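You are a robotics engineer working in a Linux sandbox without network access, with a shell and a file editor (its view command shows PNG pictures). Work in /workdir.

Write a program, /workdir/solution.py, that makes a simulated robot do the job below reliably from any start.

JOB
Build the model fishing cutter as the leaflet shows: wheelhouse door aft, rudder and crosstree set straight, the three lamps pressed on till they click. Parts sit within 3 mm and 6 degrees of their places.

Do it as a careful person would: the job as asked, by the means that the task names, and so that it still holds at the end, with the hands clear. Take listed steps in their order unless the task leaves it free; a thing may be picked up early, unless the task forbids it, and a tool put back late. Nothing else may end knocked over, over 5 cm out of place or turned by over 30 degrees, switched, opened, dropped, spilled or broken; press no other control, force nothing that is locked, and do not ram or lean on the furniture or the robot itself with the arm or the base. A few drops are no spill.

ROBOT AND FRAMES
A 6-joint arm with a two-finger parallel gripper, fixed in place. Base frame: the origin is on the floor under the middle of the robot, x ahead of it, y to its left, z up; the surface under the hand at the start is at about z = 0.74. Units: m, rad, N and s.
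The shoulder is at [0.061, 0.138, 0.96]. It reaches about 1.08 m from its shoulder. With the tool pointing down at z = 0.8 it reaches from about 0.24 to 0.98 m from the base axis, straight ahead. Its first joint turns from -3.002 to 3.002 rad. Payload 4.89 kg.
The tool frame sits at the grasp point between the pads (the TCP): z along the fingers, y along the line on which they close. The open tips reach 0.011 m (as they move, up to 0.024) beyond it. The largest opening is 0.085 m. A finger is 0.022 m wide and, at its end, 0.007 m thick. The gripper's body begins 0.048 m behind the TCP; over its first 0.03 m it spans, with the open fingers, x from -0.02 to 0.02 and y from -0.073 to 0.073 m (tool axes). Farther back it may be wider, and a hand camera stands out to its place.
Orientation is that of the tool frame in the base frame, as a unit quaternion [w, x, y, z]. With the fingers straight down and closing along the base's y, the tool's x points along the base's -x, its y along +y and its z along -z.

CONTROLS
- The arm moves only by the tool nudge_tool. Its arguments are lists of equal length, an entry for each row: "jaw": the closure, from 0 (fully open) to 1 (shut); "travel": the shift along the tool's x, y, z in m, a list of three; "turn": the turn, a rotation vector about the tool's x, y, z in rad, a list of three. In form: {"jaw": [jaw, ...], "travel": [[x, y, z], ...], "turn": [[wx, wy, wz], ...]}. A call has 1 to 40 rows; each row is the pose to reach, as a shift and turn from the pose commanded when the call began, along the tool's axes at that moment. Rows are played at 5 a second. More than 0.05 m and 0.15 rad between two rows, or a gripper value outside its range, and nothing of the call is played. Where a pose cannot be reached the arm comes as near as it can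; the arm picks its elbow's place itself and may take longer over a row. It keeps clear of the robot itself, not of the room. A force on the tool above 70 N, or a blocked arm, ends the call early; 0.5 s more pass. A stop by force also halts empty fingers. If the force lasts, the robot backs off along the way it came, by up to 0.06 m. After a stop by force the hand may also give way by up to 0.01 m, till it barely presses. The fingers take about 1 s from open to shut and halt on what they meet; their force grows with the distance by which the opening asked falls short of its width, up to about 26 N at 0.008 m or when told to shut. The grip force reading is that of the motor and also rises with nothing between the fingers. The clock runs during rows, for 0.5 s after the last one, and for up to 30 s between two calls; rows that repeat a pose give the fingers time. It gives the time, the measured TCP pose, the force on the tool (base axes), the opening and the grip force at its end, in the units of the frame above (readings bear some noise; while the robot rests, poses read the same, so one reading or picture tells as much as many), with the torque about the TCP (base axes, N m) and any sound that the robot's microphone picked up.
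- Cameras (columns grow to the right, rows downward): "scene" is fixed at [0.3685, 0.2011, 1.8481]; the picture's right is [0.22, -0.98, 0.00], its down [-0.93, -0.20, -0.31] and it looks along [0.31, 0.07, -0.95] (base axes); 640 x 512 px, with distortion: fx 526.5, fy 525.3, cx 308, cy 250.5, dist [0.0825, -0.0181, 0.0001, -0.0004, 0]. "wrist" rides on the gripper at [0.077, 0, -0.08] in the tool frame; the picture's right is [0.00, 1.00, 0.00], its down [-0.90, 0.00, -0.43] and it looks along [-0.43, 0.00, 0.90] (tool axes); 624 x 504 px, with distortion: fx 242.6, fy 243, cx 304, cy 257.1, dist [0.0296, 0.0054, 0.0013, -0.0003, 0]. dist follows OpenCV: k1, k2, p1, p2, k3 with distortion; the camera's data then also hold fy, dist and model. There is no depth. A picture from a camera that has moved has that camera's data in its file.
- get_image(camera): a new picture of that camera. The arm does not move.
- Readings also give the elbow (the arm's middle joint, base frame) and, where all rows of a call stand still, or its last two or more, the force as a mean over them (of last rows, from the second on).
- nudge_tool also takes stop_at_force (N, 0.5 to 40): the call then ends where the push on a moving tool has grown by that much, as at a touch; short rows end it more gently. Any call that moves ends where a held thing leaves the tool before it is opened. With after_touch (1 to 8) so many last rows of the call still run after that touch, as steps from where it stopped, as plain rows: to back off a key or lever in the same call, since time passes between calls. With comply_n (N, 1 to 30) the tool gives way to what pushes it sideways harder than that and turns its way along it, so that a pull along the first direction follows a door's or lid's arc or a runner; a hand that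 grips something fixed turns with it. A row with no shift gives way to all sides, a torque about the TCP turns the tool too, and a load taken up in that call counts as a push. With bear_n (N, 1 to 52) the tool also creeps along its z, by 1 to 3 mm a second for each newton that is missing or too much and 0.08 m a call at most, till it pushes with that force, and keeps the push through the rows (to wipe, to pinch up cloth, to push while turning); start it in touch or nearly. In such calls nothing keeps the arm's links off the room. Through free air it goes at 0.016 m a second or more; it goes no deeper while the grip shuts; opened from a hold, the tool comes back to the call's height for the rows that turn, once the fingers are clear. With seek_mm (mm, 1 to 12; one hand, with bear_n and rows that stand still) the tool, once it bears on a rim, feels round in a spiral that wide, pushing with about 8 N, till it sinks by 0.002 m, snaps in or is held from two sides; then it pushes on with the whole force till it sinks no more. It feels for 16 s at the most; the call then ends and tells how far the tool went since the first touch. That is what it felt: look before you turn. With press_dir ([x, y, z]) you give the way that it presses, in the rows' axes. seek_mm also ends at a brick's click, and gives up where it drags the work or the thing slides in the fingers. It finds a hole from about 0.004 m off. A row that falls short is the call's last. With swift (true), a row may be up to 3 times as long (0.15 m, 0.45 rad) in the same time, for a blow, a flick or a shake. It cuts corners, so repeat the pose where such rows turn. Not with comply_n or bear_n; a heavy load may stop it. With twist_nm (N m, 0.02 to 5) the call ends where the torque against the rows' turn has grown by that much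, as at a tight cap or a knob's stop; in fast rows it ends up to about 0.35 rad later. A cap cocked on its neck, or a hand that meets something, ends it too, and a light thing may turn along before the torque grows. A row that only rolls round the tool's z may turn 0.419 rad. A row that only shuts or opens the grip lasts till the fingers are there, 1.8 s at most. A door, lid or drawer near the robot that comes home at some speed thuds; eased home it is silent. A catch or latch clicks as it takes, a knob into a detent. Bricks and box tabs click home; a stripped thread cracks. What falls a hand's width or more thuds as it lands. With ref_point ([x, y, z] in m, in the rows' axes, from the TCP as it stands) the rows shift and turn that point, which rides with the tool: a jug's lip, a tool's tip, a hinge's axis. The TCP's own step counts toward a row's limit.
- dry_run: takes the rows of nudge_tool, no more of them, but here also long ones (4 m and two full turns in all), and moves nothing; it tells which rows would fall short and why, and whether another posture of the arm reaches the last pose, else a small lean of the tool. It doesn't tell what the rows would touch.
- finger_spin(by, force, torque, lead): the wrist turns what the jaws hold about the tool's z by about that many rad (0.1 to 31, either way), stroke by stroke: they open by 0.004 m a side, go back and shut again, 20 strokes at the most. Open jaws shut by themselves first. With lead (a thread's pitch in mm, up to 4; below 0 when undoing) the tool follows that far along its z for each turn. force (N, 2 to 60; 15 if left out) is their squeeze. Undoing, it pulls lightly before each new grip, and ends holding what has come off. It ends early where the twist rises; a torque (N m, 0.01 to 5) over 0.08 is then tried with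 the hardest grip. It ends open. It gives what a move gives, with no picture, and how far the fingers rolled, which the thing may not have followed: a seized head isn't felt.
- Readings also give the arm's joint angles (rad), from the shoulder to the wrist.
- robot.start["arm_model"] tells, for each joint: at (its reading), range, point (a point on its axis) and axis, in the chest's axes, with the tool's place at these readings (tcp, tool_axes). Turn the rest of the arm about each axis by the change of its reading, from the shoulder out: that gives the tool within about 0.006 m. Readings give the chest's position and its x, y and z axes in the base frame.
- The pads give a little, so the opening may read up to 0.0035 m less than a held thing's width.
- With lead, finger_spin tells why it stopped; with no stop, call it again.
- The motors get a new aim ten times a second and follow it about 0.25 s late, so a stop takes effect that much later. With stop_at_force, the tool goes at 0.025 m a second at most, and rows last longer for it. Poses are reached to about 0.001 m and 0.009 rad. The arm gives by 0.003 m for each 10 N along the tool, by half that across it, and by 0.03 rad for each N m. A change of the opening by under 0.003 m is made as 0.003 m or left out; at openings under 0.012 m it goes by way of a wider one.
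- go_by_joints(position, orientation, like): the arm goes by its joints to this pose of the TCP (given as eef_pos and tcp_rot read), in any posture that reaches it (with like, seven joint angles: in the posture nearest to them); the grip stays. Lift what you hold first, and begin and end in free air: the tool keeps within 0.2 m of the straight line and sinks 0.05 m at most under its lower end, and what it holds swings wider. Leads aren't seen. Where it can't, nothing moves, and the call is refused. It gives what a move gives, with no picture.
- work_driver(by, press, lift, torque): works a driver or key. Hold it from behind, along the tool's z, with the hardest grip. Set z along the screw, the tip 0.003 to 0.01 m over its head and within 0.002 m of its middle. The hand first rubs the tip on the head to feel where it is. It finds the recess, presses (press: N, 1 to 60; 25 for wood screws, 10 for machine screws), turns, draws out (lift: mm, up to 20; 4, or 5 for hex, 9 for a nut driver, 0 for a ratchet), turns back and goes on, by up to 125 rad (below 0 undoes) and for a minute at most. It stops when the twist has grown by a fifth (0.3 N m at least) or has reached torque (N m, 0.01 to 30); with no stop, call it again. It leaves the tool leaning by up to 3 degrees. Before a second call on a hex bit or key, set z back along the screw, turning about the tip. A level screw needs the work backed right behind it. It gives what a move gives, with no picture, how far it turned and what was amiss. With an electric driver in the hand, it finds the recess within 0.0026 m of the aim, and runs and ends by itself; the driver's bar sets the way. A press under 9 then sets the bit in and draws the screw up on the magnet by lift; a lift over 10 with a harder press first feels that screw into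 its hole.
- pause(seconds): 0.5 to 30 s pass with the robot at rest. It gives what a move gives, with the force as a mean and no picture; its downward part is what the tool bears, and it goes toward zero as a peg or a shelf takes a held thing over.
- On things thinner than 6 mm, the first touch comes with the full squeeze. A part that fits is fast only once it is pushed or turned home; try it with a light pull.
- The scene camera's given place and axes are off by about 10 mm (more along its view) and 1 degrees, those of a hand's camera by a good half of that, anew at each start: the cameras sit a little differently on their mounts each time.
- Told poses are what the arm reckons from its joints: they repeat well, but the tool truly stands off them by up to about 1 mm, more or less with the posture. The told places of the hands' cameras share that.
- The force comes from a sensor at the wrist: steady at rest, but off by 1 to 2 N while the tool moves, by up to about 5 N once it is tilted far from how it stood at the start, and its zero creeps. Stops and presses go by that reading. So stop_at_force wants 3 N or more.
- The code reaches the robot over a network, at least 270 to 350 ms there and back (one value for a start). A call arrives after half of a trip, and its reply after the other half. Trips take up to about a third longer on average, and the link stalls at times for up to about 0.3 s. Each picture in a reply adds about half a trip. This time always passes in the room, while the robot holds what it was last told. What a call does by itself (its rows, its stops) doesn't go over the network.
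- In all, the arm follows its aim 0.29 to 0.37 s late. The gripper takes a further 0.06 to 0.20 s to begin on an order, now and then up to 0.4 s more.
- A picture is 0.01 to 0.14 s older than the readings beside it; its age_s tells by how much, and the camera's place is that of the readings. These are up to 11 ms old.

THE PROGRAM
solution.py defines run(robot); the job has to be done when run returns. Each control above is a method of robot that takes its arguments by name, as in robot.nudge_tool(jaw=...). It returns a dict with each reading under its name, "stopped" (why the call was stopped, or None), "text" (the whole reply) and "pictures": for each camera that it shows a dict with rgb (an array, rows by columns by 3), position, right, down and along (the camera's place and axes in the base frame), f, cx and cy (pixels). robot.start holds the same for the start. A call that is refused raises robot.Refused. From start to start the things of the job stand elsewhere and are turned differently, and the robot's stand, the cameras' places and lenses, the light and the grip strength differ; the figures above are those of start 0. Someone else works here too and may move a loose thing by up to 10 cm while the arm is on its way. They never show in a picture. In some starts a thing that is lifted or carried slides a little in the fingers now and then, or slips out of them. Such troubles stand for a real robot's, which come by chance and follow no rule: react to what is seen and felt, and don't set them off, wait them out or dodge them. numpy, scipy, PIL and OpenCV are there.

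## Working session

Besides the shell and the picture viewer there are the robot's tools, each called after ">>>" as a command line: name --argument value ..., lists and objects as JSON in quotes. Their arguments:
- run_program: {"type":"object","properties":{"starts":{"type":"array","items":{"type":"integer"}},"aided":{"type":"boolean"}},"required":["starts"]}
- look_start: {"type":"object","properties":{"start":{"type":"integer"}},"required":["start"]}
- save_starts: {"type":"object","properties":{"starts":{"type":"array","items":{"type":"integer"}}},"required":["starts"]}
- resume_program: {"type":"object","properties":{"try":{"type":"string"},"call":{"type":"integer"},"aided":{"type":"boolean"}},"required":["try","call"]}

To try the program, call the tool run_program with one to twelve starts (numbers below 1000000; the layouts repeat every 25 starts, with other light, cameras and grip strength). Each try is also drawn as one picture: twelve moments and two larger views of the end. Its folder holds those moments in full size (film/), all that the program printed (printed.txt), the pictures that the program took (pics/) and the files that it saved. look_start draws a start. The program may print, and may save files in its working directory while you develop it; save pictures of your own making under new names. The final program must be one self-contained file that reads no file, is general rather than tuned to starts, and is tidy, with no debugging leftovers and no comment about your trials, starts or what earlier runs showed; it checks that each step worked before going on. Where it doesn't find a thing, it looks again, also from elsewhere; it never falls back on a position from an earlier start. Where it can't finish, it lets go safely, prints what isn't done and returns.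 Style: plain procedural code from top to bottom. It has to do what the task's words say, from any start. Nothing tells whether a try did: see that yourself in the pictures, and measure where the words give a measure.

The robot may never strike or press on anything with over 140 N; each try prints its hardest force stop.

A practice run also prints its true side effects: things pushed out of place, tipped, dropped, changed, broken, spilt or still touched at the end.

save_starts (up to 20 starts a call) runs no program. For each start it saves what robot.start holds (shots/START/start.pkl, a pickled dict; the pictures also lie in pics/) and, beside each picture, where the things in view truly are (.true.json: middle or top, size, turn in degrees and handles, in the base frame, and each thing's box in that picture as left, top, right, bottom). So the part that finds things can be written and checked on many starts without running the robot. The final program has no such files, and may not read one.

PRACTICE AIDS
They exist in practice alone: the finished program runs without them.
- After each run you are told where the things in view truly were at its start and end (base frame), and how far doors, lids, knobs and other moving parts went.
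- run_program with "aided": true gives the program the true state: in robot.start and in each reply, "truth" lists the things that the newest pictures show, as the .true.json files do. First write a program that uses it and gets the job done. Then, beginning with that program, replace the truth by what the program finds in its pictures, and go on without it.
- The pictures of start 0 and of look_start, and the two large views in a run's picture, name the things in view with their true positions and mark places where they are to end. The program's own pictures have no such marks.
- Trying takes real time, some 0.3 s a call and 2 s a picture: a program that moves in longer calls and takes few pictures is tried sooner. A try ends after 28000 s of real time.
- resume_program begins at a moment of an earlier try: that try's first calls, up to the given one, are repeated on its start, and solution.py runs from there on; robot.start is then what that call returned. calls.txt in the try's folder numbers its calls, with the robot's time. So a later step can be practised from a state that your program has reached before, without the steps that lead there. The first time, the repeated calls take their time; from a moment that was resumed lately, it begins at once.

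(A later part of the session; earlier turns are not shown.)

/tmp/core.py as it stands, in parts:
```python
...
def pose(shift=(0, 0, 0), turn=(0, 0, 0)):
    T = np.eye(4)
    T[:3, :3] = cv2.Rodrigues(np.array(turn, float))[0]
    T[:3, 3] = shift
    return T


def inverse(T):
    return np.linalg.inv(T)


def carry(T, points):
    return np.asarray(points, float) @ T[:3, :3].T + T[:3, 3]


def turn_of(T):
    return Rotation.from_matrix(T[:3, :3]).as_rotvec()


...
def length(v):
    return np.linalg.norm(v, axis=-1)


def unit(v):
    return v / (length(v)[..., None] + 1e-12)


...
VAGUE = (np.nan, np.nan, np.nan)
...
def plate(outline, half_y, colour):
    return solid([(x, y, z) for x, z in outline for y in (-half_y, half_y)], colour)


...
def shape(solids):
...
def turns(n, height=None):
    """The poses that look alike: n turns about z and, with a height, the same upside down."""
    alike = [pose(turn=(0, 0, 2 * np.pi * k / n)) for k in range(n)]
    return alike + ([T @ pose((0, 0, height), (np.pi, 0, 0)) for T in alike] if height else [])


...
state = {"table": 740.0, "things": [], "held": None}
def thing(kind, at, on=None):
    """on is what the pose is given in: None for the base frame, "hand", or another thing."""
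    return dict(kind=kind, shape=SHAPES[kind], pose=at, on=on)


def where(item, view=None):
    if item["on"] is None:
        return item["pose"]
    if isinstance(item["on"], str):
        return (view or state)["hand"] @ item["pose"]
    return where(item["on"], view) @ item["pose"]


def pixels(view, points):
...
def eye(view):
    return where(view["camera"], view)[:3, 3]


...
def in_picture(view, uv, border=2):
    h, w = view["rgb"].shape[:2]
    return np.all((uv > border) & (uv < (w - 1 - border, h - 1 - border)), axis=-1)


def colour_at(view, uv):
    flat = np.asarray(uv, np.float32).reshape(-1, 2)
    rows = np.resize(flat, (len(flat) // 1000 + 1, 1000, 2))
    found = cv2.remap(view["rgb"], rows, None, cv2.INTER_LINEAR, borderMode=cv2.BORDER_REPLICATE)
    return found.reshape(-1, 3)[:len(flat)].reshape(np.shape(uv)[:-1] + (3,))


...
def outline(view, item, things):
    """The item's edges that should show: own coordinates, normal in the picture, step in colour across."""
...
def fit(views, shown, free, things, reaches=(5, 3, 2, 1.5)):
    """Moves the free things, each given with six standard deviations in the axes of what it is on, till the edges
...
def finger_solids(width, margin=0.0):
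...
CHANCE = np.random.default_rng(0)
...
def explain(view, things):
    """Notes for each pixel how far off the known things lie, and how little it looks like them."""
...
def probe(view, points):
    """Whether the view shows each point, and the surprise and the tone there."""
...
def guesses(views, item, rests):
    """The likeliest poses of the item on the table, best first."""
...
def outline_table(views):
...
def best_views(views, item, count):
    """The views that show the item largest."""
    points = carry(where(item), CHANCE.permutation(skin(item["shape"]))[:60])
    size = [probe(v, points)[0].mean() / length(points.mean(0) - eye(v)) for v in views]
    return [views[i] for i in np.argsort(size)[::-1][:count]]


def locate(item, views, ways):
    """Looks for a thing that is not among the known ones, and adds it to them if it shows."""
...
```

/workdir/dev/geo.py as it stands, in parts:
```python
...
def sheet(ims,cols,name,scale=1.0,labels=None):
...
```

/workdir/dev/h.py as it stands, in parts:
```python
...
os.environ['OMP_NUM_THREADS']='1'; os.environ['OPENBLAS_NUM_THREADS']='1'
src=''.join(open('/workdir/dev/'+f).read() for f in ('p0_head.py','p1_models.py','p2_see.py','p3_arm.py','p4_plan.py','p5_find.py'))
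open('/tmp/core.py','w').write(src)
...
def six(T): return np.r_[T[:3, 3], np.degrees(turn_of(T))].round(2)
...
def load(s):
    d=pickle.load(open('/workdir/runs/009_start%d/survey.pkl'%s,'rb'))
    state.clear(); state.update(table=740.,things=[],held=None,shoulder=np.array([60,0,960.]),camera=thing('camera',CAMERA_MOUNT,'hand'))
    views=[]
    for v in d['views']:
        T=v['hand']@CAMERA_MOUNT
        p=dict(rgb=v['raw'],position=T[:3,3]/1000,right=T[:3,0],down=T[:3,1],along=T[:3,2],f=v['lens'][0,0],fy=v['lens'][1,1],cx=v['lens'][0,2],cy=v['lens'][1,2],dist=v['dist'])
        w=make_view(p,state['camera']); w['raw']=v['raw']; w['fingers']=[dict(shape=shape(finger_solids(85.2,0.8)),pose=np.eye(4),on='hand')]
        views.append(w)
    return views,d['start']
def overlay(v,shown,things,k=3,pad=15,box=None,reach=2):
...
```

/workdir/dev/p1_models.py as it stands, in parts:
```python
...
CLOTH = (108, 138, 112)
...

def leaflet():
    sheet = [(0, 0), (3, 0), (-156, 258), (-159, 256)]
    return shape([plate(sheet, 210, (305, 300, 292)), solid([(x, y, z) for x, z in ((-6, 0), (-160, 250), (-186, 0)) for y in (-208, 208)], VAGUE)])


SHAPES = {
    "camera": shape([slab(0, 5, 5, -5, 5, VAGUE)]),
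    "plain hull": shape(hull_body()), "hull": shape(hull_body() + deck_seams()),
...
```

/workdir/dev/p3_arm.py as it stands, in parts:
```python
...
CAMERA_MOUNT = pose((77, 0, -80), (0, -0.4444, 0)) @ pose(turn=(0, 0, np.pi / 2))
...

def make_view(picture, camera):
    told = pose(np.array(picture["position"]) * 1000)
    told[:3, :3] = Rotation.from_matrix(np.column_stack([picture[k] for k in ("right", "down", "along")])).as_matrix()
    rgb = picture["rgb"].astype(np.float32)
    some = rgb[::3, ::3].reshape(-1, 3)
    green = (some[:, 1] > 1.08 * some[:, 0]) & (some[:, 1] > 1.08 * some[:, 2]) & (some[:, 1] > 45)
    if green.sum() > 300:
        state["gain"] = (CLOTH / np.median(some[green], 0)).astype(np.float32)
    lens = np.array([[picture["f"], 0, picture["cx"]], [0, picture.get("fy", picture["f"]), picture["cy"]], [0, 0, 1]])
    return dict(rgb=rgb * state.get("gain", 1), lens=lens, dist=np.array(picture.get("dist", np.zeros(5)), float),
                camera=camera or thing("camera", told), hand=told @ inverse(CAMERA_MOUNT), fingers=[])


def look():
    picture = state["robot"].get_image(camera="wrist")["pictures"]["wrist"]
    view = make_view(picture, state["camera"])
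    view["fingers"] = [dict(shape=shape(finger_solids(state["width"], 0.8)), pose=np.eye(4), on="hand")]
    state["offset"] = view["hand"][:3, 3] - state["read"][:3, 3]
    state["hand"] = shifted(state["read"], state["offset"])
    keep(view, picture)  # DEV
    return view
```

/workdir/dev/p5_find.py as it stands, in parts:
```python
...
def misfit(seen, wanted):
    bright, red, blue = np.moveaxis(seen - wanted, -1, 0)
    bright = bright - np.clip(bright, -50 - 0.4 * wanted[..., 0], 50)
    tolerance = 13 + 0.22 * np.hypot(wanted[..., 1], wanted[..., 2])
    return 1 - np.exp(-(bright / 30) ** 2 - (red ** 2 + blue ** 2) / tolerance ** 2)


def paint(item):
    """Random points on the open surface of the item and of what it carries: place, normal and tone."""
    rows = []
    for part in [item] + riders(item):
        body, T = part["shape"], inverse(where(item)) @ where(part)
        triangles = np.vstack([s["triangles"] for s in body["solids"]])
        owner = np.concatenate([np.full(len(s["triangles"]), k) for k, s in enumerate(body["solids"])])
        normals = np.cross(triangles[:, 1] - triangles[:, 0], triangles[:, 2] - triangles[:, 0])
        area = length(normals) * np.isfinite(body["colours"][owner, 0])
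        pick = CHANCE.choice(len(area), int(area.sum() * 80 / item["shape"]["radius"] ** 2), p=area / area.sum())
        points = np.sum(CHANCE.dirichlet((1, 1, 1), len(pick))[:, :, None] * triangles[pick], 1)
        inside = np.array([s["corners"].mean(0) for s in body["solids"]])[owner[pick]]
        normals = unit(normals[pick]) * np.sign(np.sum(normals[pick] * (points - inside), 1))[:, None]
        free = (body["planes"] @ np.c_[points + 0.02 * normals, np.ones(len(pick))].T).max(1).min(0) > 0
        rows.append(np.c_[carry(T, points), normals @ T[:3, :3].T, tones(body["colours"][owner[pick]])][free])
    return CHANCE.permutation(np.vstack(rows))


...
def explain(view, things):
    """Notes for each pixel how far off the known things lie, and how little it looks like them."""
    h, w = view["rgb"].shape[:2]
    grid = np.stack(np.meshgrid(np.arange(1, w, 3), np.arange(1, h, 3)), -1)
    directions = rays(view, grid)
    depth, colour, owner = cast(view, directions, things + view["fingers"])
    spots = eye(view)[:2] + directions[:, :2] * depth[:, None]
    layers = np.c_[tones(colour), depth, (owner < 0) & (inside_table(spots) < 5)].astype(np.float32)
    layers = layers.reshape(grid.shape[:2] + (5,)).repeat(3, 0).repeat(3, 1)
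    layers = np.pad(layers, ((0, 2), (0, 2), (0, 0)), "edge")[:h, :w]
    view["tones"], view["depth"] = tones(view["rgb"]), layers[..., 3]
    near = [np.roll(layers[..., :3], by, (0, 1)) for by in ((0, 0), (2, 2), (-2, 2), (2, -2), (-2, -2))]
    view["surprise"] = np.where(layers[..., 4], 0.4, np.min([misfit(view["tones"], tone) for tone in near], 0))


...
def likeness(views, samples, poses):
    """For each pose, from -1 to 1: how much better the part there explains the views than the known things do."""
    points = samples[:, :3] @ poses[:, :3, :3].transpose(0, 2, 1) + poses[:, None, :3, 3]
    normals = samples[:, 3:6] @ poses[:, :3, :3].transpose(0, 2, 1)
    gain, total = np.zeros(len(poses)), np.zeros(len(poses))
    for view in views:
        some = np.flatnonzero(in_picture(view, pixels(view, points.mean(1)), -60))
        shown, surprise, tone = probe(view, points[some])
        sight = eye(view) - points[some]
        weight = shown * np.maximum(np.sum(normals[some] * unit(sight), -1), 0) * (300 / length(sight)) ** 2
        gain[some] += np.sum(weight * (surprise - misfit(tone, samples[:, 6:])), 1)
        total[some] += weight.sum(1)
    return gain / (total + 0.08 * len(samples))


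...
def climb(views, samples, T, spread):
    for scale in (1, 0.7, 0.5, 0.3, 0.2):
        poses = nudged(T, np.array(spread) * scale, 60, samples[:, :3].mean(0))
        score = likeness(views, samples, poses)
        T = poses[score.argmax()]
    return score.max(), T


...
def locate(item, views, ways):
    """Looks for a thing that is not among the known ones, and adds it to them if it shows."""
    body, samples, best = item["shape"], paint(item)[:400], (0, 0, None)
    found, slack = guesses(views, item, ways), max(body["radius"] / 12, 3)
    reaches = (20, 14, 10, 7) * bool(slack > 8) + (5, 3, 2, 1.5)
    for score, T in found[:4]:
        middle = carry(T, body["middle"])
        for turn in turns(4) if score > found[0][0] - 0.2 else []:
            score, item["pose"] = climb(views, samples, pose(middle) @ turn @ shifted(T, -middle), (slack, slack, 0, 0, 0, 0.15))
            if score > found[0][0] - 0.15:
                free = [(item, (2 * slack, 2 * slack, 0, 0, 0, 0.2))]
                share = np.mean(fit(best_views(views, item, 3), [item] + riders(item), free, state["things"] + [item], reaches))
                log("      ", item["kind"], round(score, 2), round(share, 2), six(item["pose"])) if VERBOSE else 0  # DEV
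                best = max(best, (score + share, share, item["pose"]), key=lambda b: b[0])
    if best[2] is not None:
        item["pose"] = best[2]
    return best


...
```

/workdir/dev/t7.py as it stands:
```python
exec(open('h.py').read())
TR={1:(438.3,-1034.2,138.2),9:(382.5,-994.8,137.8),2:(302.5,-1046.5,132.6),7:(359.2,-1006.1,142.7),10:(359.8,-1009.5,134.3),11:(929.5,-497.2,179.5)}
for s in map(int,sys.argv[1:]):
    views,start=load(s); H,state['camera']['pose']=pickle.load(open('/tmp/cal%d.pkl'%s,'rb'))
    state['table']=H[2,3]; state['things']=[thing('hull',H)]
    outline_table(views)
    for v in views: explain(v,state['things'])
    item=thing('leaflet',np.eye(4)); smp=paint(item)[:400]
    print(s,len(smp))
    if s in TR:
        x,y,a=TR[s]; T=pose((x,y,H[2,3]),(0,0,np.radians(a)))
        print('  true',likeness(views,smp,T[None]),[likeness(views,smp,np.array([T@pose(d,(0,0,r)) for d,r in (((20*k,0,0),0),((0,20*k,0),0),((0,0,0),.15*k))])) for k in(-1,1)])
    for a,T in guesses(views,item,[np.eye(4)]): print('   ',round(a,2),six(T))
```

```bash
cd /workdir/dev; python - <<'EOF'
s=open('p5_find.py').read()
s=s.replace('''    """For each pose, from -1 to 1: how much better the part there explains the views than the known things do."""''','''    """For each pose: how much better the part there explains the views than the known things do."""''')
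s=s.replace("gain, total = np.zeros(len(poses)), np.zeros(len(poses))","gain = np.zeros(len(poses))")
s=s.replace('''        gain[some] += np.sum(weight * (surprise - misfit(tone, samples[:, 6:])), 1)
        total[some] += weight.sum(1)
    return gain / (total + 0.08 * len(samples))
''','''        gain[some] += np.mean(weight * (surprise - misfit(tone, samples[:, 6:])), 1)
    return gain
''').replace("np.where(layers[..., 4], 0.4,","np.where(layers[..., 4], 0.6,")
s=s.replace("in_picture(view, pixels(view, points.mean(1)), -60))","in_picture(view, pixels(view, points[:, :12])).any(1))")
s=s.replace("turns(4) if score > found[0][0] - 0.2 else []","turns(4) if score > 0.5 * found[0][0] else []").replace("if score > found[0][0] - 0.15:","if score > 0.6 * found[0][0]:").replace("(score + share, share,","(0.3 * score / found[0][0] + share, share,")
open('p5_find.py','w').write(s)
EOF
python t7.py 0 1 3 4 5 6 8 9
```

```text
0 400
    0.96 [ 833.8   -14.92  740.13   -0.     -0.   -179.32]
    0.54 [1028.52  222.36  740.13    0.      0.    105.54]
    0.21 [ 805.88 -306.9   740.13    0.      0.    168.03]
    0.01 [ 332.96 -157.    740.13   -0.     -0.   -177.34]
1 400
  true [0.0693] [array([0.0588, 0.0587, 0.0542]), array([0.027 , 0.0598, 0.0287])]
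    0.11 [ 539.49 -965.87  740.8     0.      0.    100.62]
    0.02 [811.65  97.42 740.8    0.     0.    73.42]
    0.01 [ 759.4  -822.94  740.8     0.      0.    -28.54]
3 400
    0.15 [ 351.65 -949.18  741.01    0.      0.    132.05]
    0.08 [  225.2  -1078.34   741.01     0.       0.     122.53]
    0.03 [  489.81 -1075.36   741.01     0.       0.      74.2 ]
    0.01 [ 770.67 -951.89  741.01   -0.     -0.    -94.  ]
4 400
    0.06 [ 741.35 -927.24  740.37    0.      0.     62.7 ]
    0.04 [  542.5  -1124.11   740.37     0.       0.      51.16]
    0.03 [  378.72 -1046.02   740.37     0.       0.     -63.04]
    0.0 [ 911.72 -728.14  740.37    0.      0.    -40.01]
5 400
    0.36 [ 428.65 -964.74  740.04    0.      0.    133.78]
    0.13 [  349.75 -1080.04   740.04     0.       0.     140.25]
    0.02 [1102.03 -259.94  740.04    0.      0.     43.72]
    0.02 [718.16 -22.74 740.04   0.     0.    71.11]
6 400
    0.51 [ 398.88 -969.38  739.88    0.      0.    138.68]
    0.13 [  481.94 -1105.63   739.88     0.       0.      77.41]
    0.11 [  602.49 -1029.58   739.88    -0.      -0.    -134.21]
    0.05 [ 619.93 -106.23  739.88    0.      0.    -66.07]
8 400
    0.22 [  282.35 -1029.49   740.56     0.       0.     127.85]
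    0.03 [  193.26 -1028.48   740.56    -0.      -0.    -100.39]
    0.0 [726.65  83.55 740.56   0.     0.    82.82]
    -0.21 [ 161.92 -729.79  740.56   -0.     -0.   -117.83]
9 400
  true [0.056] [array([0.0469, 0.0559, 0.0596]), array([0.0354, 0.0547, 0.0447])]
    0.15 [ 381.67 -978.94  739.87    0.      0.    128.32]
    0.02 [  561.55 -1026.38   739.87    -0.      -0.    -148.38]
    0.01 [686.3  101.16 739.87   0.     0.    85.28]
    0.0 [-136.42 -889.59  739.87    0.      0.    161.7 ]
```

```bash
cd /workdir/dev; cat > t9.py <<'EOF'
exec(open('h.py').read())
for s in range(12):
    views,start=load(s); H,state['camera']['pose']=pickle.load(open('/tmp/cal%d.pkl'%s,'rb'))
    out=[];wh=[]
    for v in views:
        some=v['raw'][::3,::3].reshape(-1,3).astype(float)
        green=(some[:,1]>1.08*some[:,0])&(some[:,1]>1.08*some[:,2])&(some[:,1]>45)
        out.append(np.median(some[green],0))
        uv=pixels(v,carry(H,[(5.5+x,y,93.8) for x in (-22,22) for y in (-10,0,10)]))
        if in_picture(v,uv).all() and len(out)>7: wh.append(np.median(colour_at(dict(rgb=v['raw']),uv),0))
    out=np.array(out)
    print(s,np.median(out,0),out[:,1].astype(int),(out[:,1]-out[:,0]).astype(int),(out[:,1]-out[:,2]).astype(int),np.median(wh,0))
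EOF
python t9.py
```

```text
0 [ 83. 101.  75.] [101  98 103 100  92 101 108  86 106 105  93] [19 18 18 17 16 17 19 17 19 18 16] [27 25 26 25 23 25 27 24 27 27 24] [232.5  221.   205.25]
1 [80. 99. 72.] [ 94 103 109 105  91  99 106  89  99 100  85] [19 20 21 19 20 19 21 17 20 19 18] [25 27 29 27 26 27 27 25 27 26 24] [234.5  223.5  208.25]
2 [ 87. 107.  80.] [105 121 100 108 100 112 114 107 107 120  93] [20 23 19 20 19 21 21 20 20 22 17] [26 30 26 28 26 29 27 27 27 30 24] [247.25 236.5  220.  ]
3 [78. 94. 69.] [101  89  94 103  84 102  97  84  90 102  92] [18 16 16 16 17 17 16 14 17 17 18] [27 24 25 27 24 27 25 23 26 26 26] [239.   223.5  204.75]
4 [83. 95. 68.] [95 96 99 95 92 88 93 95 87 96 93] [12 11 12 11 13 11 11 12 11 12 13] [27 26 28 27 28 26 25 28 26 27 27] [252.75 223.   202.  ]
5 [74. 96. 73.] [110  94 109  97  94 103 115  96  95  88  96] [25 22 25 21 21 23 25 22 22 21 24] [24 21 25 22 22 24 24 23 22 21 23] [224.  221.5 213.5]
6 [ 89. 106.  80.] [114 108 103 102 106 108 112 102 106 107  95] [19 19 18 17 17 17 18 17 17 19 18] [27 26 26 26 26 26 26 27 26 27 26] [255.   246.   229.25]
7 [ 82. 103.  77.] [110 112 110 112  94 100 105  95 103 102  91] [22 23 22 21 19 21 20 19 21 21 20] [26 27 27 27 25 25 24 25 26 26 25] [241.75 234.   220.  ]
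8 [ 76. 102.  77.] [108 123 111 104  99 100  93 102 102 106  98] [27 30 27 25 26 25 23 26 27 26 26] [24 27 25 23 24 23 21 25 25 23 25] [249.75 251.75 242.  ]
9 [ 84. 105.  83.] [110  93 115 110  89 105  99  95 112 117  95] [23 20 23 23 21 21 21 20 23 23 22] [23 20 24 25 21 22 21 21 24 25 22] [240.75 232.5  222.25]
10 [ 90. 116.  92.] [123 116 133 120 121 105 113 110 110 117 104] [27 26 30 26 25 24 26 25 24 26 26] [24 23 28 25 24 23 23 24 24 25 24] [243.5  243.   231.25]
11 [ 97. 124. 102.] [124 125 131 122 107 126 128 109 115 125 112] [27 27 28 25 23 27 27 24 25 27 27] [22 23 25 22 21 23 22 22 22 23 23] [255.   255.   251.75]
```

```bash
cd /workdir/dev; python - <<'EOF'
s=open('p3_arm.py').read()
a=s.index('def make_view'); b=s.index('def look')
s=s[:a]+'''def make_view(picture, camera=None, gain=1):
    told = pose(np.array(picture["position"]) * 1000)
    told[:3, :3] = Rotation.from_matrix(np.column_stack([picture[k] for k in ("right", "down", "along")])).as_matrix()
    lens = np.array([[picture["f"], 0, picture["cx"]], [0, picture.get("fy", picture["f"]), picture["cy"]], [0, 0, 1]])
    return dict(rgb=np.float32(picture["rgb"]) * gain, lens=lens, dist=np.array(picture.get("dist", np.zeros(5)), float),
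                camera=camera or thing("camera", told), hand=told @ inverse(CAMERA_MOUNT), fingers=[])


def balance(views):
    """Scales the views' colours so that the cloth has its usual one, and returns the gain."""
    some = np.vstack([view["rgb"][::3, ::3].reshape(-1, 3) for view in views])
    green = some[(some[:, 1] > 1.06 * some[:, 0]) & (some[:, 1] > 1.06 * some[:, 2]) & (some[:, 1] > 45)]
    gain = np.float32(CLOTH / np.median(green, 0)) if len(green) > 300 else 1
    for view in views:
        view["rgb"] *= gain
    return gain


'''+s[b:]
s=s.replace('view = make_view(picture, state["camera"])','view = make_view(picture, state["camera"], state["gain"])')
open('p3_arm.py','w').write(s)
s=open('h.py').read()
s=s.replace("    return views,d['start']","    state['gain']=balance(views)\n    return views,d['start']")
open('h.py','w').write(s)
EOF
sed -i 's/(305, 300, 292)/(315, 308, 302)/' p1_models.py
python t7.py 0 1 3 4 5 6 8 9
```

```text
0 400
    1.0 [ 833.05  -16.49  740.13   -0.     -0.   -178.8 ]
    0.19 [ 804.12 -315.07  740.13    0.      0.    167.4 ]
    0.17 [1103.17  127.8   740.13    0.      0.    -55.1 ]
    0.01 [416.4  895.13 740.13   0.     0.   -68.51]
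1 400
  true [0.0839] [array([0.0704, 0.0748, 0.0655]), array([0.0388, 0.0751, 0.042 ])]
    0.13 [ 534.97 -970.06  740.8     0.      0.    100.15]
    0.01 [ 759.71 -827.92  740.8     0.      0.    -28.54]
3 400
    0.32 [ 351.66 -980.84  741.01    0.      0.    138.13]
    0.05 [  424.54 -1214.45   741.01     0.       0.      61.38]
    0.01 [630.72 103.54 741.01   0.     0.   112.99]
    0.01 [  273.35 -1156.29   741.01     0.       0.     -33.18]
4 400
    0.34 [ 487.7  -913.14  740.37    0.      0.    132.01]
    0.08 [649.22 131.66 740.37   0.     0.   106.25]
    0.02 [ 752.84 -828.83  740.37    0.      0.    -70.01]
    0.01 [ 103.04 -999.59  740.37   -0.     -0.   -155.74]
5 400
    0.42 [ 462.71 -924.64  740.04    0.      0.    127.15]
    0.12 [  321.81 -1100.05   740.04     0.       0.     144.3 ]
    0.05 [ 683.39 -861.01  740.04    0.      0.    -57.75]
    0.01 [ -47.84 -947.85  740.04   -0.     -0.   -150.54]
6 400
    0.55 [ 394.78 -958.72  739.88    0.      0.    134.57]
    0.16 [  579.71 -1022.3    739.88    -0.      -0.    -162.95]
    0.13 [  284.55 -1084.91   739.88     0.       0.     133.42]
    0.03 [ 632.83  -49.39  739.88   -0.     -0.   -118.37]
8 400
    0.15 [ 451.98 -955.37  740.56    0.      0.     55.78]
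    0.1 [  161.89 -1116.03   740.56     0.       0.     120.04]
    0.03 [ 714.29  -26.97  740.56   -0.     -0.   -107.19]
    0.02 [ 752.44 -861.11  740.56    0.      0.    -74.09]
9 400
  true [0.0795] [array([0.0711, 0.1044, 0.0712]), array([0.097 , 0.0703, 0.0793])]
    0.22 [ 388.63 -969.4   739.87    0.      0.    149.03]
    0.11 [ 655.58 -906.64  739.87    0.      0.     74.67]
    0.07 [  398.46 -1077.95   739.87     0.       0.     107.98]
    0.02 [674.42   9.87 739.87  -0.    -0.   -93.45]
```

```bash
cd /workdir/dev; cat > t7.py <<'EOF'
exec(open('h.py').read())
paint0=paint
def paint(item):
    p=paint0(item); 
    if MODE>=1:
        p=np.vstack([paint0(item) for _ in range(3)]); p=p[p[:,2]<70]
    if MODE==2:
        n=len(p)//2; y=CHANCE.uniform(-210,210,n); x=CHANCE.uniform(5,45,n)
        ring=np.c_[x,y,0*x,np.tile((0.7,0,0.7,0,0,0),(n,1))]
        p=CHANCE.permutation(np.vstack([p,ring]))
    return p
def likeness(views, samples, poses):
    points = samples[:, :3] @ poses[:, :3, :3].transpose(0, 2, 1) + poses[:, None, :3, 3]
    normals = samples[:, 3:6] @ poses[:, :3, :3].transpose(0, 2, 1)
    gain = np.zeros(len(poses))
    for view in views:
        some = np.flatnonzero(in_picture(view, pixels(view, points[:, :12])).any(1))
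        shown, surprise, tone = probe(view, points[some])
        sight = eye(view) - points[some]
        weight = shown * np.maximum(np.sum(normals[some] * unit(sight), -1), 0) * (300 / length(sight))
        gain[some] += np.mean(weight * np.where(samples[:,6]>0,surprise - misfit(tone, samples[:, 6:]),0.3-surprise), 1)
    return gain
for s in map(int,sys.argv[1:]):
    views,start=load(s); H,state['camera']['pose']=pickle.load(open('/tmp/cal%d.pkl'%s,'rb'))
    state['table']=H[2,3]; state['things']=[thing('hull',H)]
    outline_table(views)
    sc=make_view(start['pictures']['scene'],None); balance([sc])
    for v in views+[sc]: explain(v,state['things'])
    item=thing('leaflet',np.eye(4))
    for MODE,vs in ((0,[sc]),(1,views),(2,views)):
        g=guesses(vs,item,[np.eye(4)]); item['pose']=g[0][1]
        sh=fit(best_views(views,item,5),[item],[(item,(30,30,0,0,0,.2))],[item],(20,14,10,7,5,3,2,1.5))
        print(s,MODE,[round(float(a),2) for a,_ in g],six(g[0][1])[[0,1,5]],round(sh[0],2),six(item['pose'])[[0,1,5]])
EOF
python t7.py 0 1 2 3 4 5 > /tmp/a.txt 2>&1 & python t7.py 6 7 8 9 10 11 > /tmp/b.txt 2>&1; wait; cat /tmp/a.txt /tmp/b.txt
```

```text
0 0 [0.13, 0.05, 0.05, 0.01] [809.73 -22.92 179.78] 0.44 [ 835.94  -17.25 -178.2 ]
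0 1 [1.73, 0.9, 0.68, 0.07] [859.62  -2.8  173.9 ] 0.27 [845.63 -15.07 177.67]
0 2 [1.07, 0.59, 0.13, 0.08] [ 838.33  -15.52 -179.04] 0.42 [ 835.75  -17.18 -178.26]
1 0 [0.11, 0.02, 0.01, -0.0] [  473.9  -1019.71   136.51] 0.88 [  438.39 -1034.08   138.26]
1 1 [0.93, 0.41, 0.07, 0.06] [  465.68 -1020.7    129.45] 0.86 [  438.6  -1033.81   138.26]
1 2 [0.74, 0.28, 0.16, -0.03] [ 541.16 -917.69  136.74] 0.61 [ 538.64 -922.52  137.79]
2 0 [0.07, 0.04, 0.03, 0.0] [  336.14 -1001.48   130.77] 0.59 [  329.24 -1021.36   132.81]
2 1 [1.16, 0.45, 0.14, 0.03] [  325.08 -1025.1    132.17] 0.78 [  299.49 -1048.53   132.75]
2 2 [0.93, 0.6, 0.51, 0.21] [  307.81 -1040.81   132.76] 0.81 [  302.48 -1046.49   132.91]
3 0 [0.14, 0.04, 0.02, 0.02] [  341.46 -1000.13   135.96] 0.82 [ 347.98 -990.37  137.43]
3 1 [0.93, 0.3, 0.14, 0.07] [ 352.51 -986.14  135.78] 0.82 [ 347.95 -990.42  137.43]
3 2 [0.65, 0.48, 0.32, 0.25] [ 354.07 -984.75  137.48] 0.82 [ 347.93 -990.45  137.43]
4 0 [0.05, 0.01, 0.01, 0.0] [ 480.12 -950.78  135.32] 0.84 [ 467.21 -935.52  133.19]
4 1 [1.12, 0.37, 0.28, 0.17] [ 467.21 -936.76  133.05] 0.86 [ 466.75 -936.35  133.05]
4 2 [0.52, 0.43, 0.43, 0.38] [ 414.15 -988.14  133.69] 0.71 [ 414.85 -984.84  133.06]
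5 0 [0.09, 0.01, 0.0, 0.0] [ 375.25 -991.71  139.21] 0.64 [  393.68 -1010.01   136.59]
5 1 [1.72, 0.57, 0.47, 0.08] [ 436.2  -968.54  135.89] 0.75 [ 431.26 -970.42  136.36]
5 2 [1.31, 0.43, 0.29, 0.15] [ 445.18 -951.48  135.28] 0.76 [ 431.28 -970.43  136.34]
6 0 [0.12, 0.05, 0.03, 0.0] [ 411.8  -945.64  129.9 ] 0.79 [ 397.82 -969.92  137.89]
6 1 [1.83, 0.65, 0.59, 0.37] [ 399.01 -969.84  137.78] 0.79 [ 397.82 -969.9   137.88]
6 2 [1.16, 0.63, 0.44, 0.18] [ 397.41 -968.06  137.47] 0.71 [ 397.65 -969.76  137.9 ]
7 0 [0.05, 0.01, -0.03] [ 354.06 -980.88  142.58] 0.8 [  358.71 -1006.27   142.85]
7 1 [1.45, 0.67, 0.16, 0.12] [  381.48 -1006.96   135.03] 0.64 [  359.83 -1005.26   142.44]
7 2 [0.69, 0.64, 0.5, 0.41] [ 302.51 -365.83  -45.28] 0.51 [ 302.22 -360.23  -45.04]
8 0 [0.08, 0.04, 0.02, 0.01] [  292.75 -1015.7    143.18] 0.26 [  300.59 -1017.23   132.5 ]
8 1 [1.13, 0.54, 0.28, 0.02] [  277.18 -1036.84   130.04] 0.83 [  260.77 -1051.6    131.  ]
8 2 [0.82, 0.46, 0.28, 0.14] [  270.16 -1034.79   129.7 ] 0.82 [  260.78 -1051.58   131.  ]
9 0 [0.13, 0.05, 0.01, 0.0] [ 394.9  -985.37  135.34] 0.88 [ 382.23 -995.13  137.75]
9 1 [0.87, 0.35, 0.31, 0.0] [ 384.14 -993.27  137.32] 0.89 [ 382.24 -995.13  137.75]
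9 2 [0.57, 0.39, 0.25, 0.2] [ 387.27 -986.87  137.26] 0.89 [ 382.24 -995.12  137.75]
10 0 [0.14, 0.03, 0.03, 0.02] [  358.55 -1029.63   132.16] 0.74 [  359.67 -1009.39   134.36]
10 1 [1.24, 0.47, 0.37, 0.15] [  361.34 -1008.47   133.2 ] 0.72 [  359.6  -1009.38   134.41]
10 2 [0.56, 0.53, 0.52, 0.42] [ 128.06 -541.53  -44.64] 0.53 [ 123.05 -538.92  -44.99]
11 0 [0.11, 0.02, 0.01, 0.0] [ 903.55 -473.68  179.02] 0.78 [ 929.67 -497.33  179.36]
11 1 [0.92, 0.39, 0.13, 0.08] [ 977.01 -485.19  166.58] 0.22 [ 969.15 -485.79  166.04]
11 2 [0.68, 0.26, 0.22, -0.12] [ 932.09 -416.48  178.98] 0.46 [ 930.68 -416.35  179.46]
```

```bash
cd /workdir/dev; python - <<'EOF'
s=open('p1_models.py').read()
a=s.index('def leaflet'); b=s.index('SHAPES = {')
s=s[:a]+'''def leaflet():
    return shape([plate([(0, 0), (3, 0), (-48, 83), (-51, 82)], 210, (315, 308, 302)),
                  plate([(-48, 83), (-51, 82), (-156, 258), (-159, 256)], 210, VAGUE),
                  plate([(-6, 0), (-160, 250), (-186, 0)], 208, VAGUE)])


'''+s[b:]
open('p1_models.py','w').write(s)
s=open('p5_find.py').read()
s=s.replace("* (300 / length(sight)) ** 2","* 300 / length(sight)").replace("for scale in (1, 0.7, 0.5, 0.3, 0.2):","for scale in (1, 1, 0.7, 0.5, 0.3, 0.2):")
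s=s.replace('int(area.sum() * 80 / item["shape"]["radius"] ** 2)','int(area.sum() * 150 / item["shape"]["radius"] ** 2)')
s=s.replace("best_views(views, item, 3)","best_views(views, item, 4)")
open('p5_find.py','w').write(s)
EOF
python t6.py 0 1 2 3 4 5 > /tmp/a.txt 2>&1 & python t6.py 6 7 8 9 10 11 > /tmp/b.txt 2>&1; wait; cat /tmp/a.txt /tmp/b.txt | sed 's/ 0\.[0-9]*\// /g'
```

```text
0 [0. 0. 0.] 75 leaflet NONE | rack 0.73 | casing 0.92 (1,0) | wheelh 0.80 (2,-0) | roof 0.96 (1,0) | hatch 0.22 (436,-59) | box 0.89 (1,0) | box 0.12 (226,46) | crosst 0.21 (445,-74) | lifebu 0.82 (2,-0) | funnel 0.16 (262,0) | capsta 0.22 (618,0) | red la 0.76 (2,-0) | green  0.73 | yellow 0.70
1 [0. 0. 0.] 63 leaflet NONE | rack 0.81 | casing 0.96 (3,1) | wheelh 0.82 (2,0) | roof 0.96 (2,0) | hatch 0.76 (3,0) | box 0.95 (2,-0) | box 0.89 (2,1) | crosst 0.43 (298,12) | lifebu 0.88 (2,-0) | funnel 0.89 (2,0) | capsta 0.20 (484,-0) | red la 0.71 (2,-0) | green  0.74 | yellow 0.75
2 [0. 0. 0.] 77 leaflet NONE | rack 0.78 | casing 0.89 (2,0) | wheelh 0.88 (1,0) | roof 0.93 (2,-1) | hatch 0.26 (194,-3) | box 0.91 (1,-0) | box 0.86 (2,-1) | crosst 0.94 (2,-0) | lifebu 0.79 (1,0) | funnel 0.98 (2,0) | capsta 0.75 (2,-0) | red la 0.76 (2,0) | green  0.69 | yellow 0.81
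3 [0. 0. 0.] 64 leaflet NONE | rack 0.77 | casing 0.86 (2,0) | wheelh 0.77 (3,0) | roof 0.98 (2,0) | hatch 0.16 (452,40) | box 0.97 (2,-0) | box 0.86 (3,0) | crosst 0.43 (419,-55) | lifebu 0.90 (2,0) | funnel 0.93 (2,-0) | capsta 0.75 (2,0) | red la 0.72 (3,0) | green  0.75 | yellow 0.77
4 [0. 0. 0.] 63 leaflet NONE | rack 0.81 | casing 0.95 (2,-0) | wheelh 0.85 (1,-0) | roof 0.97 (2,-0) | hatch 0.81 (2,1) | box 0.96 (2,-0) | box 0.95 (2,-0) | crosst 0.38 (519,83) | lifebu 0.91 (2,-0) | funnel 0.93 (2,-0) | capsta 0.84 (2,0) | red la 0.52 (216,-0) | green  0.68 | yellow 0.60
5 [0. 0. 0.] 69 leaflet NONE | rack 0.83 | casing 0.98 (1,1) | wheelh 0.92 (1,-0) | roof 0.99 (2,-0) | hatch 0.15 (163,-36) | box 0.98 (1,-0) | box 0.94 (2,0) | crosst 0.45 (571,66) | lifebu 0.93 (1,0) | funnel 0.96 (1,-0) | capsta 0.30 (585,-0) | red la 0.74 (1,-0) | green  0.44 | yellow 0.13
6 [0. 0. 0.] 74 leaflet NONE | rack 0.81 | casing 0.39 (301,96) | wheelh 0.85 (2,0) | roof 0.99 (2,-0) | hatch 0.72 (2,0) | box 0.93 (1,0) | box 0.25 (266,-63) | crosst 0.35 (304,-13) | lifebu 0.92 (2,0) | funnel 0.97 (3,0) | capsta 0.22 (249,-0) | red la 0.76 (1,-0) | green lamp NONE | yellow 0.79
7 [0. 0. 0.] 79 leaflet NONE | rack 0.81 | casing 0.96 (1,0) | wheelh 0.92 (1,0) | roof 0.98 (2,0) | hatch NONE | box 0.91 (2,-1) | box 0.92 (1,0) | crosst 0.29 (334,-47) | lifebu 0.99 (1,-0) | funnel 0.95 (1,0) | capsta 0.87 (1,-0) | red la 0.78 (2,-0) | green  0.71 | yellow 0.79
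8 [0. 0. 0.] 66 leaflet NONE | rack 0.77 | casing 0.89 (1,0) | wheelh 0.86 (2,-1) | roof 0.90 (1,-0) | hatch 0.78 (1,0) | box 0.93 (1,-1) | box 0.86 (1,-1) | crosst 0.81 (1,-0) | lifebu 0.82 (1,-0) | funnel 0.92 (1,0) | capsta 0.81 (1,-0) | red la 0.76 (1,-0) | green  0.74 | yellow 0.74
9 [0. 0. 0.] 67 leaflet NONE | rack 0.78 | casing 0.88 (3,-0) | wheelh 0.80 (2,0) | roof NONE | hatch 0.74 (2,-1) | box 0.91 (2,-0) | box 0.88 (2,-0) | crosst 0.91 (1,0) | lifebu 0.72 (3,-0) | funnel 0.91 (2,0) | capsta 0.77 (3,-0) | red la 0.74 (2,0) | green  0.68 | yellow 0.75
10 [0. 0. 0.] 74 leaflet NONE | rack 0.78 | casing NONE | wheelh 0.85 (1,-0) | roof 0.96 (2,0) | hatch 0.22 (557,63) | box 0.88 (1,0) | box 0.91 (2,-0) | crosst 0.20 (291,25) | lifebu 0.91 (2,0) | funnel 0.93 (2,-0) | capsta 0.21 (617,0) | red la 0.76 (1,-0) | green  0.51 | yellow lamp NONE
11 [0. 0. 0.] 67 leaflet NONE | rack 0.76 | casing 0.91 (0,0) | wheelh 0.89 (0,-0) | roof NONE | hatch 0.80 (1,0) | box 0.98 (1,1) | box 0.90 (1,-0) | crosst 0.19 (401,-51) | lifebu 0.94 (1,-0) | funnel 0.12 (547,0) | capsta 0.81 (1,-0) | red la 0.74 (1,0) | green  0.70 | yellow 0.71
```

```bash
cd /workdir/dev; cat > t7.py <<'EOF'
exec(open('h.py').read())
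VERBOSE=True
for s in map(int,sys.argv[1:]):
    views,start=load(s); H,state['camera']['pose']=pickle.load(open('/tmp/cal%d.pkl'%s,'rb'))
    state['table']=H[2,3]; state['things']=[thing('hull',H)]
    outline_table(views)
    for v in views: explain(v,state['things'])
    item=thing('leaflet',np.eye(4)); print(len(paint(item)),paint(item)[:5])
    print([(a,six(T)) for a,T in guesses(views,item,[np.eye(4)])])
    print(locate(item,views,[np.eye(4)]))
EOF
python t7.py 1
```

```text
357 [[ -35.8982   37.2484   57.7186   -0.8492    0.       -0.5281  308.3333    7.       -6.    ]
 [  -4.5025  190.0825   12.21      0.852     0.        0.5235  308.3333    7.       -6.    ]
 [ -46.9721 -185.2847   81.3271    0.852     0.        0.5235  308.3333    7.       -6.    ]
 [ -25.2791 -170.7353   40.6448   -0.8492    0.       -0.5281  308.3333    7.       -6.    ]
 [   1.2533  -56.4997    0.        0.        0.       -1.      308.3333    7.       -6.    ]]
[(np.float64(0.8655029405473789), array([  440.02, -1033.05,   740.8 ,     0.  ,     0.  ,   135.39])), (np.float64(0.4945130310396846), array([  368.7 , -1120.49,   740.8 ,     0.  ,     0.  ,   137.81])), (np.float64(0.11842527413853875), array([  666.68, -1110.32,   740.8 ,    -0.  ,    -0.  ,  -166.18])), (np.float64(0.0036321510663841197), array([  211.02, -1205.71,   740.8 ,     0.  ,     0.  ,   -56.09]))]
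(0, 0, None)
```

```bash
cd /workdir; grep -rh "heard" runs/*/printed.txt runs/*/calls.txt | cut -c1-250 | sort | uniq -c | sort -rn | head; grep -E "close|hover|placed" runs/008_start11/printed.txt | cut -c1-150; head -5 runs/008_start11/calls.txt | cut -c1-200
```

```text
      1 heard: thud
 close casing [0.98] [-0.01 -0.27 -0.29  0.    0.   -0.03]
 hover casing [0.75 0.89] [ 0.29  0.13 -0.07  0.05  0.02  0.17] hull [ 0.12 -0.04  0.34  0.    0.   -0.03] [ 0.12 -0.04  0.34  0.    0.   -0.03]
 placed casing [0.83 0.86] [ 0.4  -0.03 -0.26 -0.    0.08 -0.33]
 close rudder [0.72] [-0.64 -0.2  -0.13  0.   -0.   -0.09]
 hover rudder [0.83 0.98] [ 0.98  0.28 -1.06  0.29  1.06  0.04] hull [-0.47 -0.08  0.24  0.    0.    0.01] [-0.47 -0.08  0.24  0.    0.    0.01]
 placed rudder [0.99 0.84] [-0.14 -0.09  0.06  0.12 -2.33 -0.62]
 close wheelhouse [0.88] [-0.11  0.04 -0.01  0.    0.    0.  ]
 hover wheelhouse [0.86 0.85] [ 0.74  0.27 -0.38  0.12 -0.41  0.21] hull [ 0.18 -0.06 -0.05  0.    0.    0.02] [ 0.18 -0.06 -0.05  0.    0.    0.02]
 placed wheelhouse [0.76 0.85] [-0.1  -0.29 -0.47  0.13 -0.21  0.2 ]
 close funnel [0.96] [ 0.15  0.25 -0.06  0.    0.    0.  ]
 hover funnel [0.85 0.85 0.65] [-0.95 -0.24 -1.06 -0.42  0.2  -0.  ] hull [ 0.18 -0.06 -0.36  0.    0.   -0.  ] [0.09 0.01 0.02 0.   0.   0.  ]
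 placed funnel [0.82 0.85] [ 0.2   0.34 -0.52  0.23  0.21 -0.4 ]
 close roof [0.93] [-0.05 -0.11 -0.09  0.    0.   -0.04]
 hover roof [0.56 0.86] [ 0.14 -0.02 -0.46 -0.12 -0.09  0.  ] hull [-0.03  0.13 -0.45  0.    0.    0.01] [-0.03  0.13 -0.45  0.    0.    0.01]
 placed roof [0.78 0.85] [ 0.04 -0.35 -0.83 -0.61  0.33 -0.16]
 close red lamp [0.78] [-0.04  0.03 -0.34 -0.    0.    0.  ]
 hover red lamp [0.51 0.83] [ 0.44 -0.51  0.49  0.3  -0.13  0.  ] hull [-0.18  0.15  0.23  0.    0.    0.08] [-0.18  0.15  0.23  0.    0.    0.08]
 placed red lamp [0.68 0.88] [-2.95  0.08  0.09 -0.18  0.35  0.54]
 close hatch [0.36] [-0.21  0.14  0.04  0.    0.   -0.67]
 hover hatch [0.86 0.88] [ 0.03  0.04 -0.25  0.3  -0.14  0.2 ] hull [ 0.03 -0.01  0.43  0.    0.   -0.15] [ 0.03 -0.01  0.43  0.    0.   -0.15]
 placed hatch [0.72 0.9 ] [ 0.15  0.04  0.33 -0.41  0.45 -0.13]
 close box [0.82] [ 0.16 -0.23  0.22  0.    0.   -0.11]
 hover box [0.67 0.8 ] [-0.38  0.11 -0.02  0.35 -0.09 -0.42] hull [ 0.35 -0.07 -0.09  0.    0.   -0.04] [ 0.35 -0.07 -0.09  0.    0.   -0.04]
 placed box [0.78 0.87] [-0.17  0.46 -0.45  0.17  0.16 -0.12]
 close capstan [0.57] [0.47 0.2  0.08 0.   0.   0.  ]
 hover capstan [0.59 0.85] [-0.31 -0.07 -0.47 -0.11 -0.21  0.  ] hull [-0.16 -0.08 -0.21  0.    0.    0.01] [-0.16 -0.08 -0.21  0.    0.    0.01]
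 placed capstan [0.74 0.8 ] [ 0.62  0.11 -0.26  0.26 -0.08 -0.2 ]
 close box [0.7] [ 0.17 -0.1   0.18  0.    0.    0.65]
 hover box [0.59 0.94 0.79] [-0.11  0.18 -0.    0.25  0.6  -0.29] hull [ 0.08 -0.03  0.14  0.    0.   -0.02] [ 0.15 -0.33 -0.01  0.    0.   -0.  ]
 placed box [0.63 0.94] [-0.08 -0.05 -0.87 -0.03  0.03 -0.15]
 close lifebuoy [0.34] [ 0.03 -0.52 -2.01 -3.46 -0.    0.  ]
 hover lifebuoy [0.35 0.92 0.91] [-0.14 -0.59  0.06  0.26 -0.52 -0.  ] hull [-0.17 -0.26 -0.04  0.    0.   -0.  ] [-0.31 -0.07 -0.1  -0.    0.    0.  
 placed lifebuoy [0.23 0.93] [ -0.33  -0.28 -12.26  -0.07  -0.1    0.5 ]
 close mizzen mast [0.16] [-0.27  3.17 -0.01  0.   -0.    6.16]
 hover mizzen mast [0.17 0.9 ] [ 0.49 -0.39 -0.01  0.38  0.2  -0.08] hull [-0.19 -0.07  0.25  0.    0.   -0.01] [-0.19 -0.07  0.25  0.    0.   -0.01]
 placed mizzen mast [0.18 0.9 ] [-0.44 -2.37 -6.43 -1.52 -0.27  2.55]
 close main mast [0.3] [-1.01  0.8  -0.04  0.    0.    0.  ]
 hover main mast [0.26 0.83] [ 0.21  0.31 -0.05 -0.42  0.17 -0.  ] hull [ 0.34  0.01 -0.56  0.    0.   -0.02] [ 0.34  0.01 -0.56  0.    0.   -0.02]
 placed main mast [0.16 0.8 ] [ 0.16  0.63 -5.76 -0.65  0.07 -0.02]
 close flag [0.12] [ 1.45  3.55  0.02  0.   -0.    7.16]
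 hover flag [0.17 0.89 0.17] [-0.33 -0.47 -0.12  1.02  0.2  -1.15] hull [-0.47  0.07  0.32  0.    0.   -0.02] [-0.22 -0.25 -0.01  0.   -0.    0.  ]
 placed flag [0.11 0.81] [-0.71 -0.51 -6.5   0.14 -0.62  1.13]
 close crosstree [1.] [-0.06 -0.03 -0.16  0.    0.   -0.18]
 hover crosstree [0.62 0.8  0.24] [-0.29 -0.14 -0.01 -0.1   1.17  0.38] hull [ 0.43 -0.12 -0.35  0.    0.   -0.01] [ 0.32 -0.52 -0.01  0.   -0.    0. 
 placed crosstree [0.21 0.79] [ 0.05  0.81 -6.75 -0.03  0.31  0.73]
1 7.0 s nudge_tool
2 7.3 s get_image
3 10.9 s nudge_tool
4 13.3 s nudge_tool
5 15.2 s nudge_tool
```

```bash
cd /workdir/dev; cat > t10.py <<'EOF'
exec(open('h.py').read())
import glob
gain=np.float32(np.array(CLOTH)/(97,124,102))
def loadv(f):
    d=pickle.load(open(f,'rb'))
    state.update(table=d['table'],camera=thing('camera',d['cam'],'hand'))
    W=[thing(k,P,on) for k,P,on in d['things']]
    for t in W:
        if isinstance(t['on'],int): t['on']=W[t['on']]
    state['things']=W
    v=dict(raw=d['raw'],rgb=np.float32(d['raw'])*gain,hand=d['hand'],lens=d['lens'],dist=d['dist'],camera=state['camera'],fingers=[dict(shape=shape(finger_solids(d['width'],0.8)),pose=np.eye(4),on='hand')])
    state['hand']=d['hand']
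    return v,W,d['name']
ims=[]
for f in sorted(glob.glob('../runs/008_start11/v*.pkl'))[:36]:
    v,W,name=loadv(f); what,kind=name.split(' ',1)
    c=[t for t in W if t['kind']==kind]; item=min(c,key=lambda t:length(where(t)[:3,3]-v['hand'][:3,3]))
    b=item['pose']; sd={'close':(3,3,.3,0,0,.1),'hover':(1.5,.3,.5,.01,.02,.01),'placed':(2,2,1,.02,.02,.05)}[what]
    sh=fit([v],[item,W[0]],[(item,sd)],W,(5,3,2,1.5))
    m=item['shape']['middle']
    print(name,np.round(sh,2),len(outline(v,item,W)['uv']),carry(item['pose'],m)-carry(b,m),np.degrees(turn_of(item['pose']@inverse(b))))
    if what=='hover' or kind=='hatch': ims.append(overlay(v,[item],W,2,box=(190,170,420,400)))
sheet(ims,4,'a.png')
EOF
python t10.py
```

```text
close casing [0.98 0.  ] 233 [ 0.0197  0.0202 -0.0882] [ 0.      0.     -0.0041]
hover casing [0.83 0.89] 208 [ 0.0295 -0.0078 -0.0086] [-0.0109 -0.0007  0.0043]
placed casing [0.97 0.86] 208 [ 0.0515 -0.0224 -0.1278] [ 0.0143 -0.1046  0.0168]
close rudder [0.85 0.  ] 177 [ 0.002  -0.0498 -0.1324] [ 0.      0.     -0.0424]
hover rudder [0.83 0.99] 123 [-0.0786 -0.0252  0.127 ] [ 0.0163  0.1729 -0.0595]
placed rudder [1.   0.86] 134 [-0.1392  0.0354  0.4874] [ 0.0753 -0.2451  0.1059]
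close wheelhouse [0.87 0.  ] 274 [0.0077 0.0265 0.0884] [0.     0.     0.0221]
hover wheelhouse [0.86 0.86] 234 [ 0.0064 -0.0546  0.007 ] [0.0138 0.0294 0.1496]
placed wheelhouse [0.78 0.85] 262 [-0.0605 -0.0511  0.138 ] [ 0.0915  0.0529 -0.1301]
close funnel [0.95 0.  ] 226 [ 0.005  -0.0253 -0.0566] [0.    0.    0.049]
hover funnel [0.84 0.86] 137 [-0.0913 -0.0027  0.108 ] [-0.0604  0.0232 -0.024 ]
placed funnel [0.79 0.86] 226 [-0.0028  0.0111 -0.0117] [-0.0244  0.0344 -0.2092]
close roof [0.98 0.  ] 166 [ 0.0148 -0.0123 -0.0425] [ 0.      0.     -0.0009]
hover roof [0.57 0.9 ] 139 [-0.0755 -0.0027  0.0656] [ 0.0048 -0.0941  0.01  ]
placed roof [0.81 0.88] 154 [-0.0158 -0.0113  0.0192] [ 0.0084 -0.1681 -0.0774]
close red lamp [0.67 0.  ] 136 [-0.1151 -0.1138 -0.0904] [-0.     -0.      0.2393]
hover red lamp [0.59 0.84] 72 [-0.343  -0.1387 -0.0319] [ 0.0234 -0.2099 -0.0233]
placed red lamp [0.74 0.89] 127 [-0.1155  1.3784 -0.2153] [-0.638  -0.1905  0.0241]
close hatch [0.89 0.  ] 190 [-0.136  -0.1645 -0.6251] [0.     0.     0.8023]
hover hatch [0.85 0.9 ] 163 [ 0.0399 -0.0028 -0.021 ] [-0.0069 -0.0022 -0.0079]
placed hatch [0.75 0.9 ] 190 [-0.0043  0.0075 -0.0338] [ 0.1027  0.0162 -0.0113]
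close box [0.93 0.  ] 259 [ 0.0172 -0.0767  0.0147] [ 0.      0.     -0.0721]
hover box [0.74 0.85] 155 [-0.0582 -0.0062  0.0038] [ 0.0411 -0.1429  0.0508]
placed box [0.91 0.9 ] 260 [ 0.3855 -0.054  -0.2926] [ 0.0911 -0.2006  0.0452]
close capstan [0.56 0.  ] 151 [-0.1108 -0.0659  0.0655] [ 0.      0.     -0.0659]
hover capstan [0.54 0.88] 113 [-0.4988  0.0283 -0.0559] [-0.073  -0.9886  0.0003]
placed capstan [0.68 0.85] 156 [-0.0036 -0.0025 -0.0305] [-0.0657  0.0089 -0.2138]
close box [0.89 0.  ] 254 [ 0.1307 -0.0665 -0.1179] [ 0.      0.     -0.1518]
hover box [0.66 0.92] 162 [ 0.0842  0.0204 -0.0521] [ 0.0514  0.164  -0.0146]
placed box [0.82 0.93] 230 [0.4075 0.0137 0.5877] [-0.1077 -0.4838  0.1231]
close lifebuoy [0.52 0.89] 79 [-0.0984 -0.0596  0.0544] [ 0.     -0.      1.6458]
hover lifebuoy [0.43 0.93] 64 [-0.1578 -0.0054 -0.0189] [-0.0663  0.3291  0.0116]
placed lifebuoy [0.33 0.96] 70 [ 0.3547 -0.4148  0.0002] [-0.1238 -0.2213  0.1065]
close mizzen mast [0.15 0.94] 277 [-1.3666  1.3438 -0.0016] [-0.    -0.     2.916]
hover mizzen mast [0.22 0.89] 216 [-1.9498  0.0629  0.0043] [-0.3491 -0.4275  0.3142]
placed mizzen mast [0.26 0.91] 221 [-0.5244 -0.9376  0.007 ] [0.0336 0.3231 2.0524]
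```

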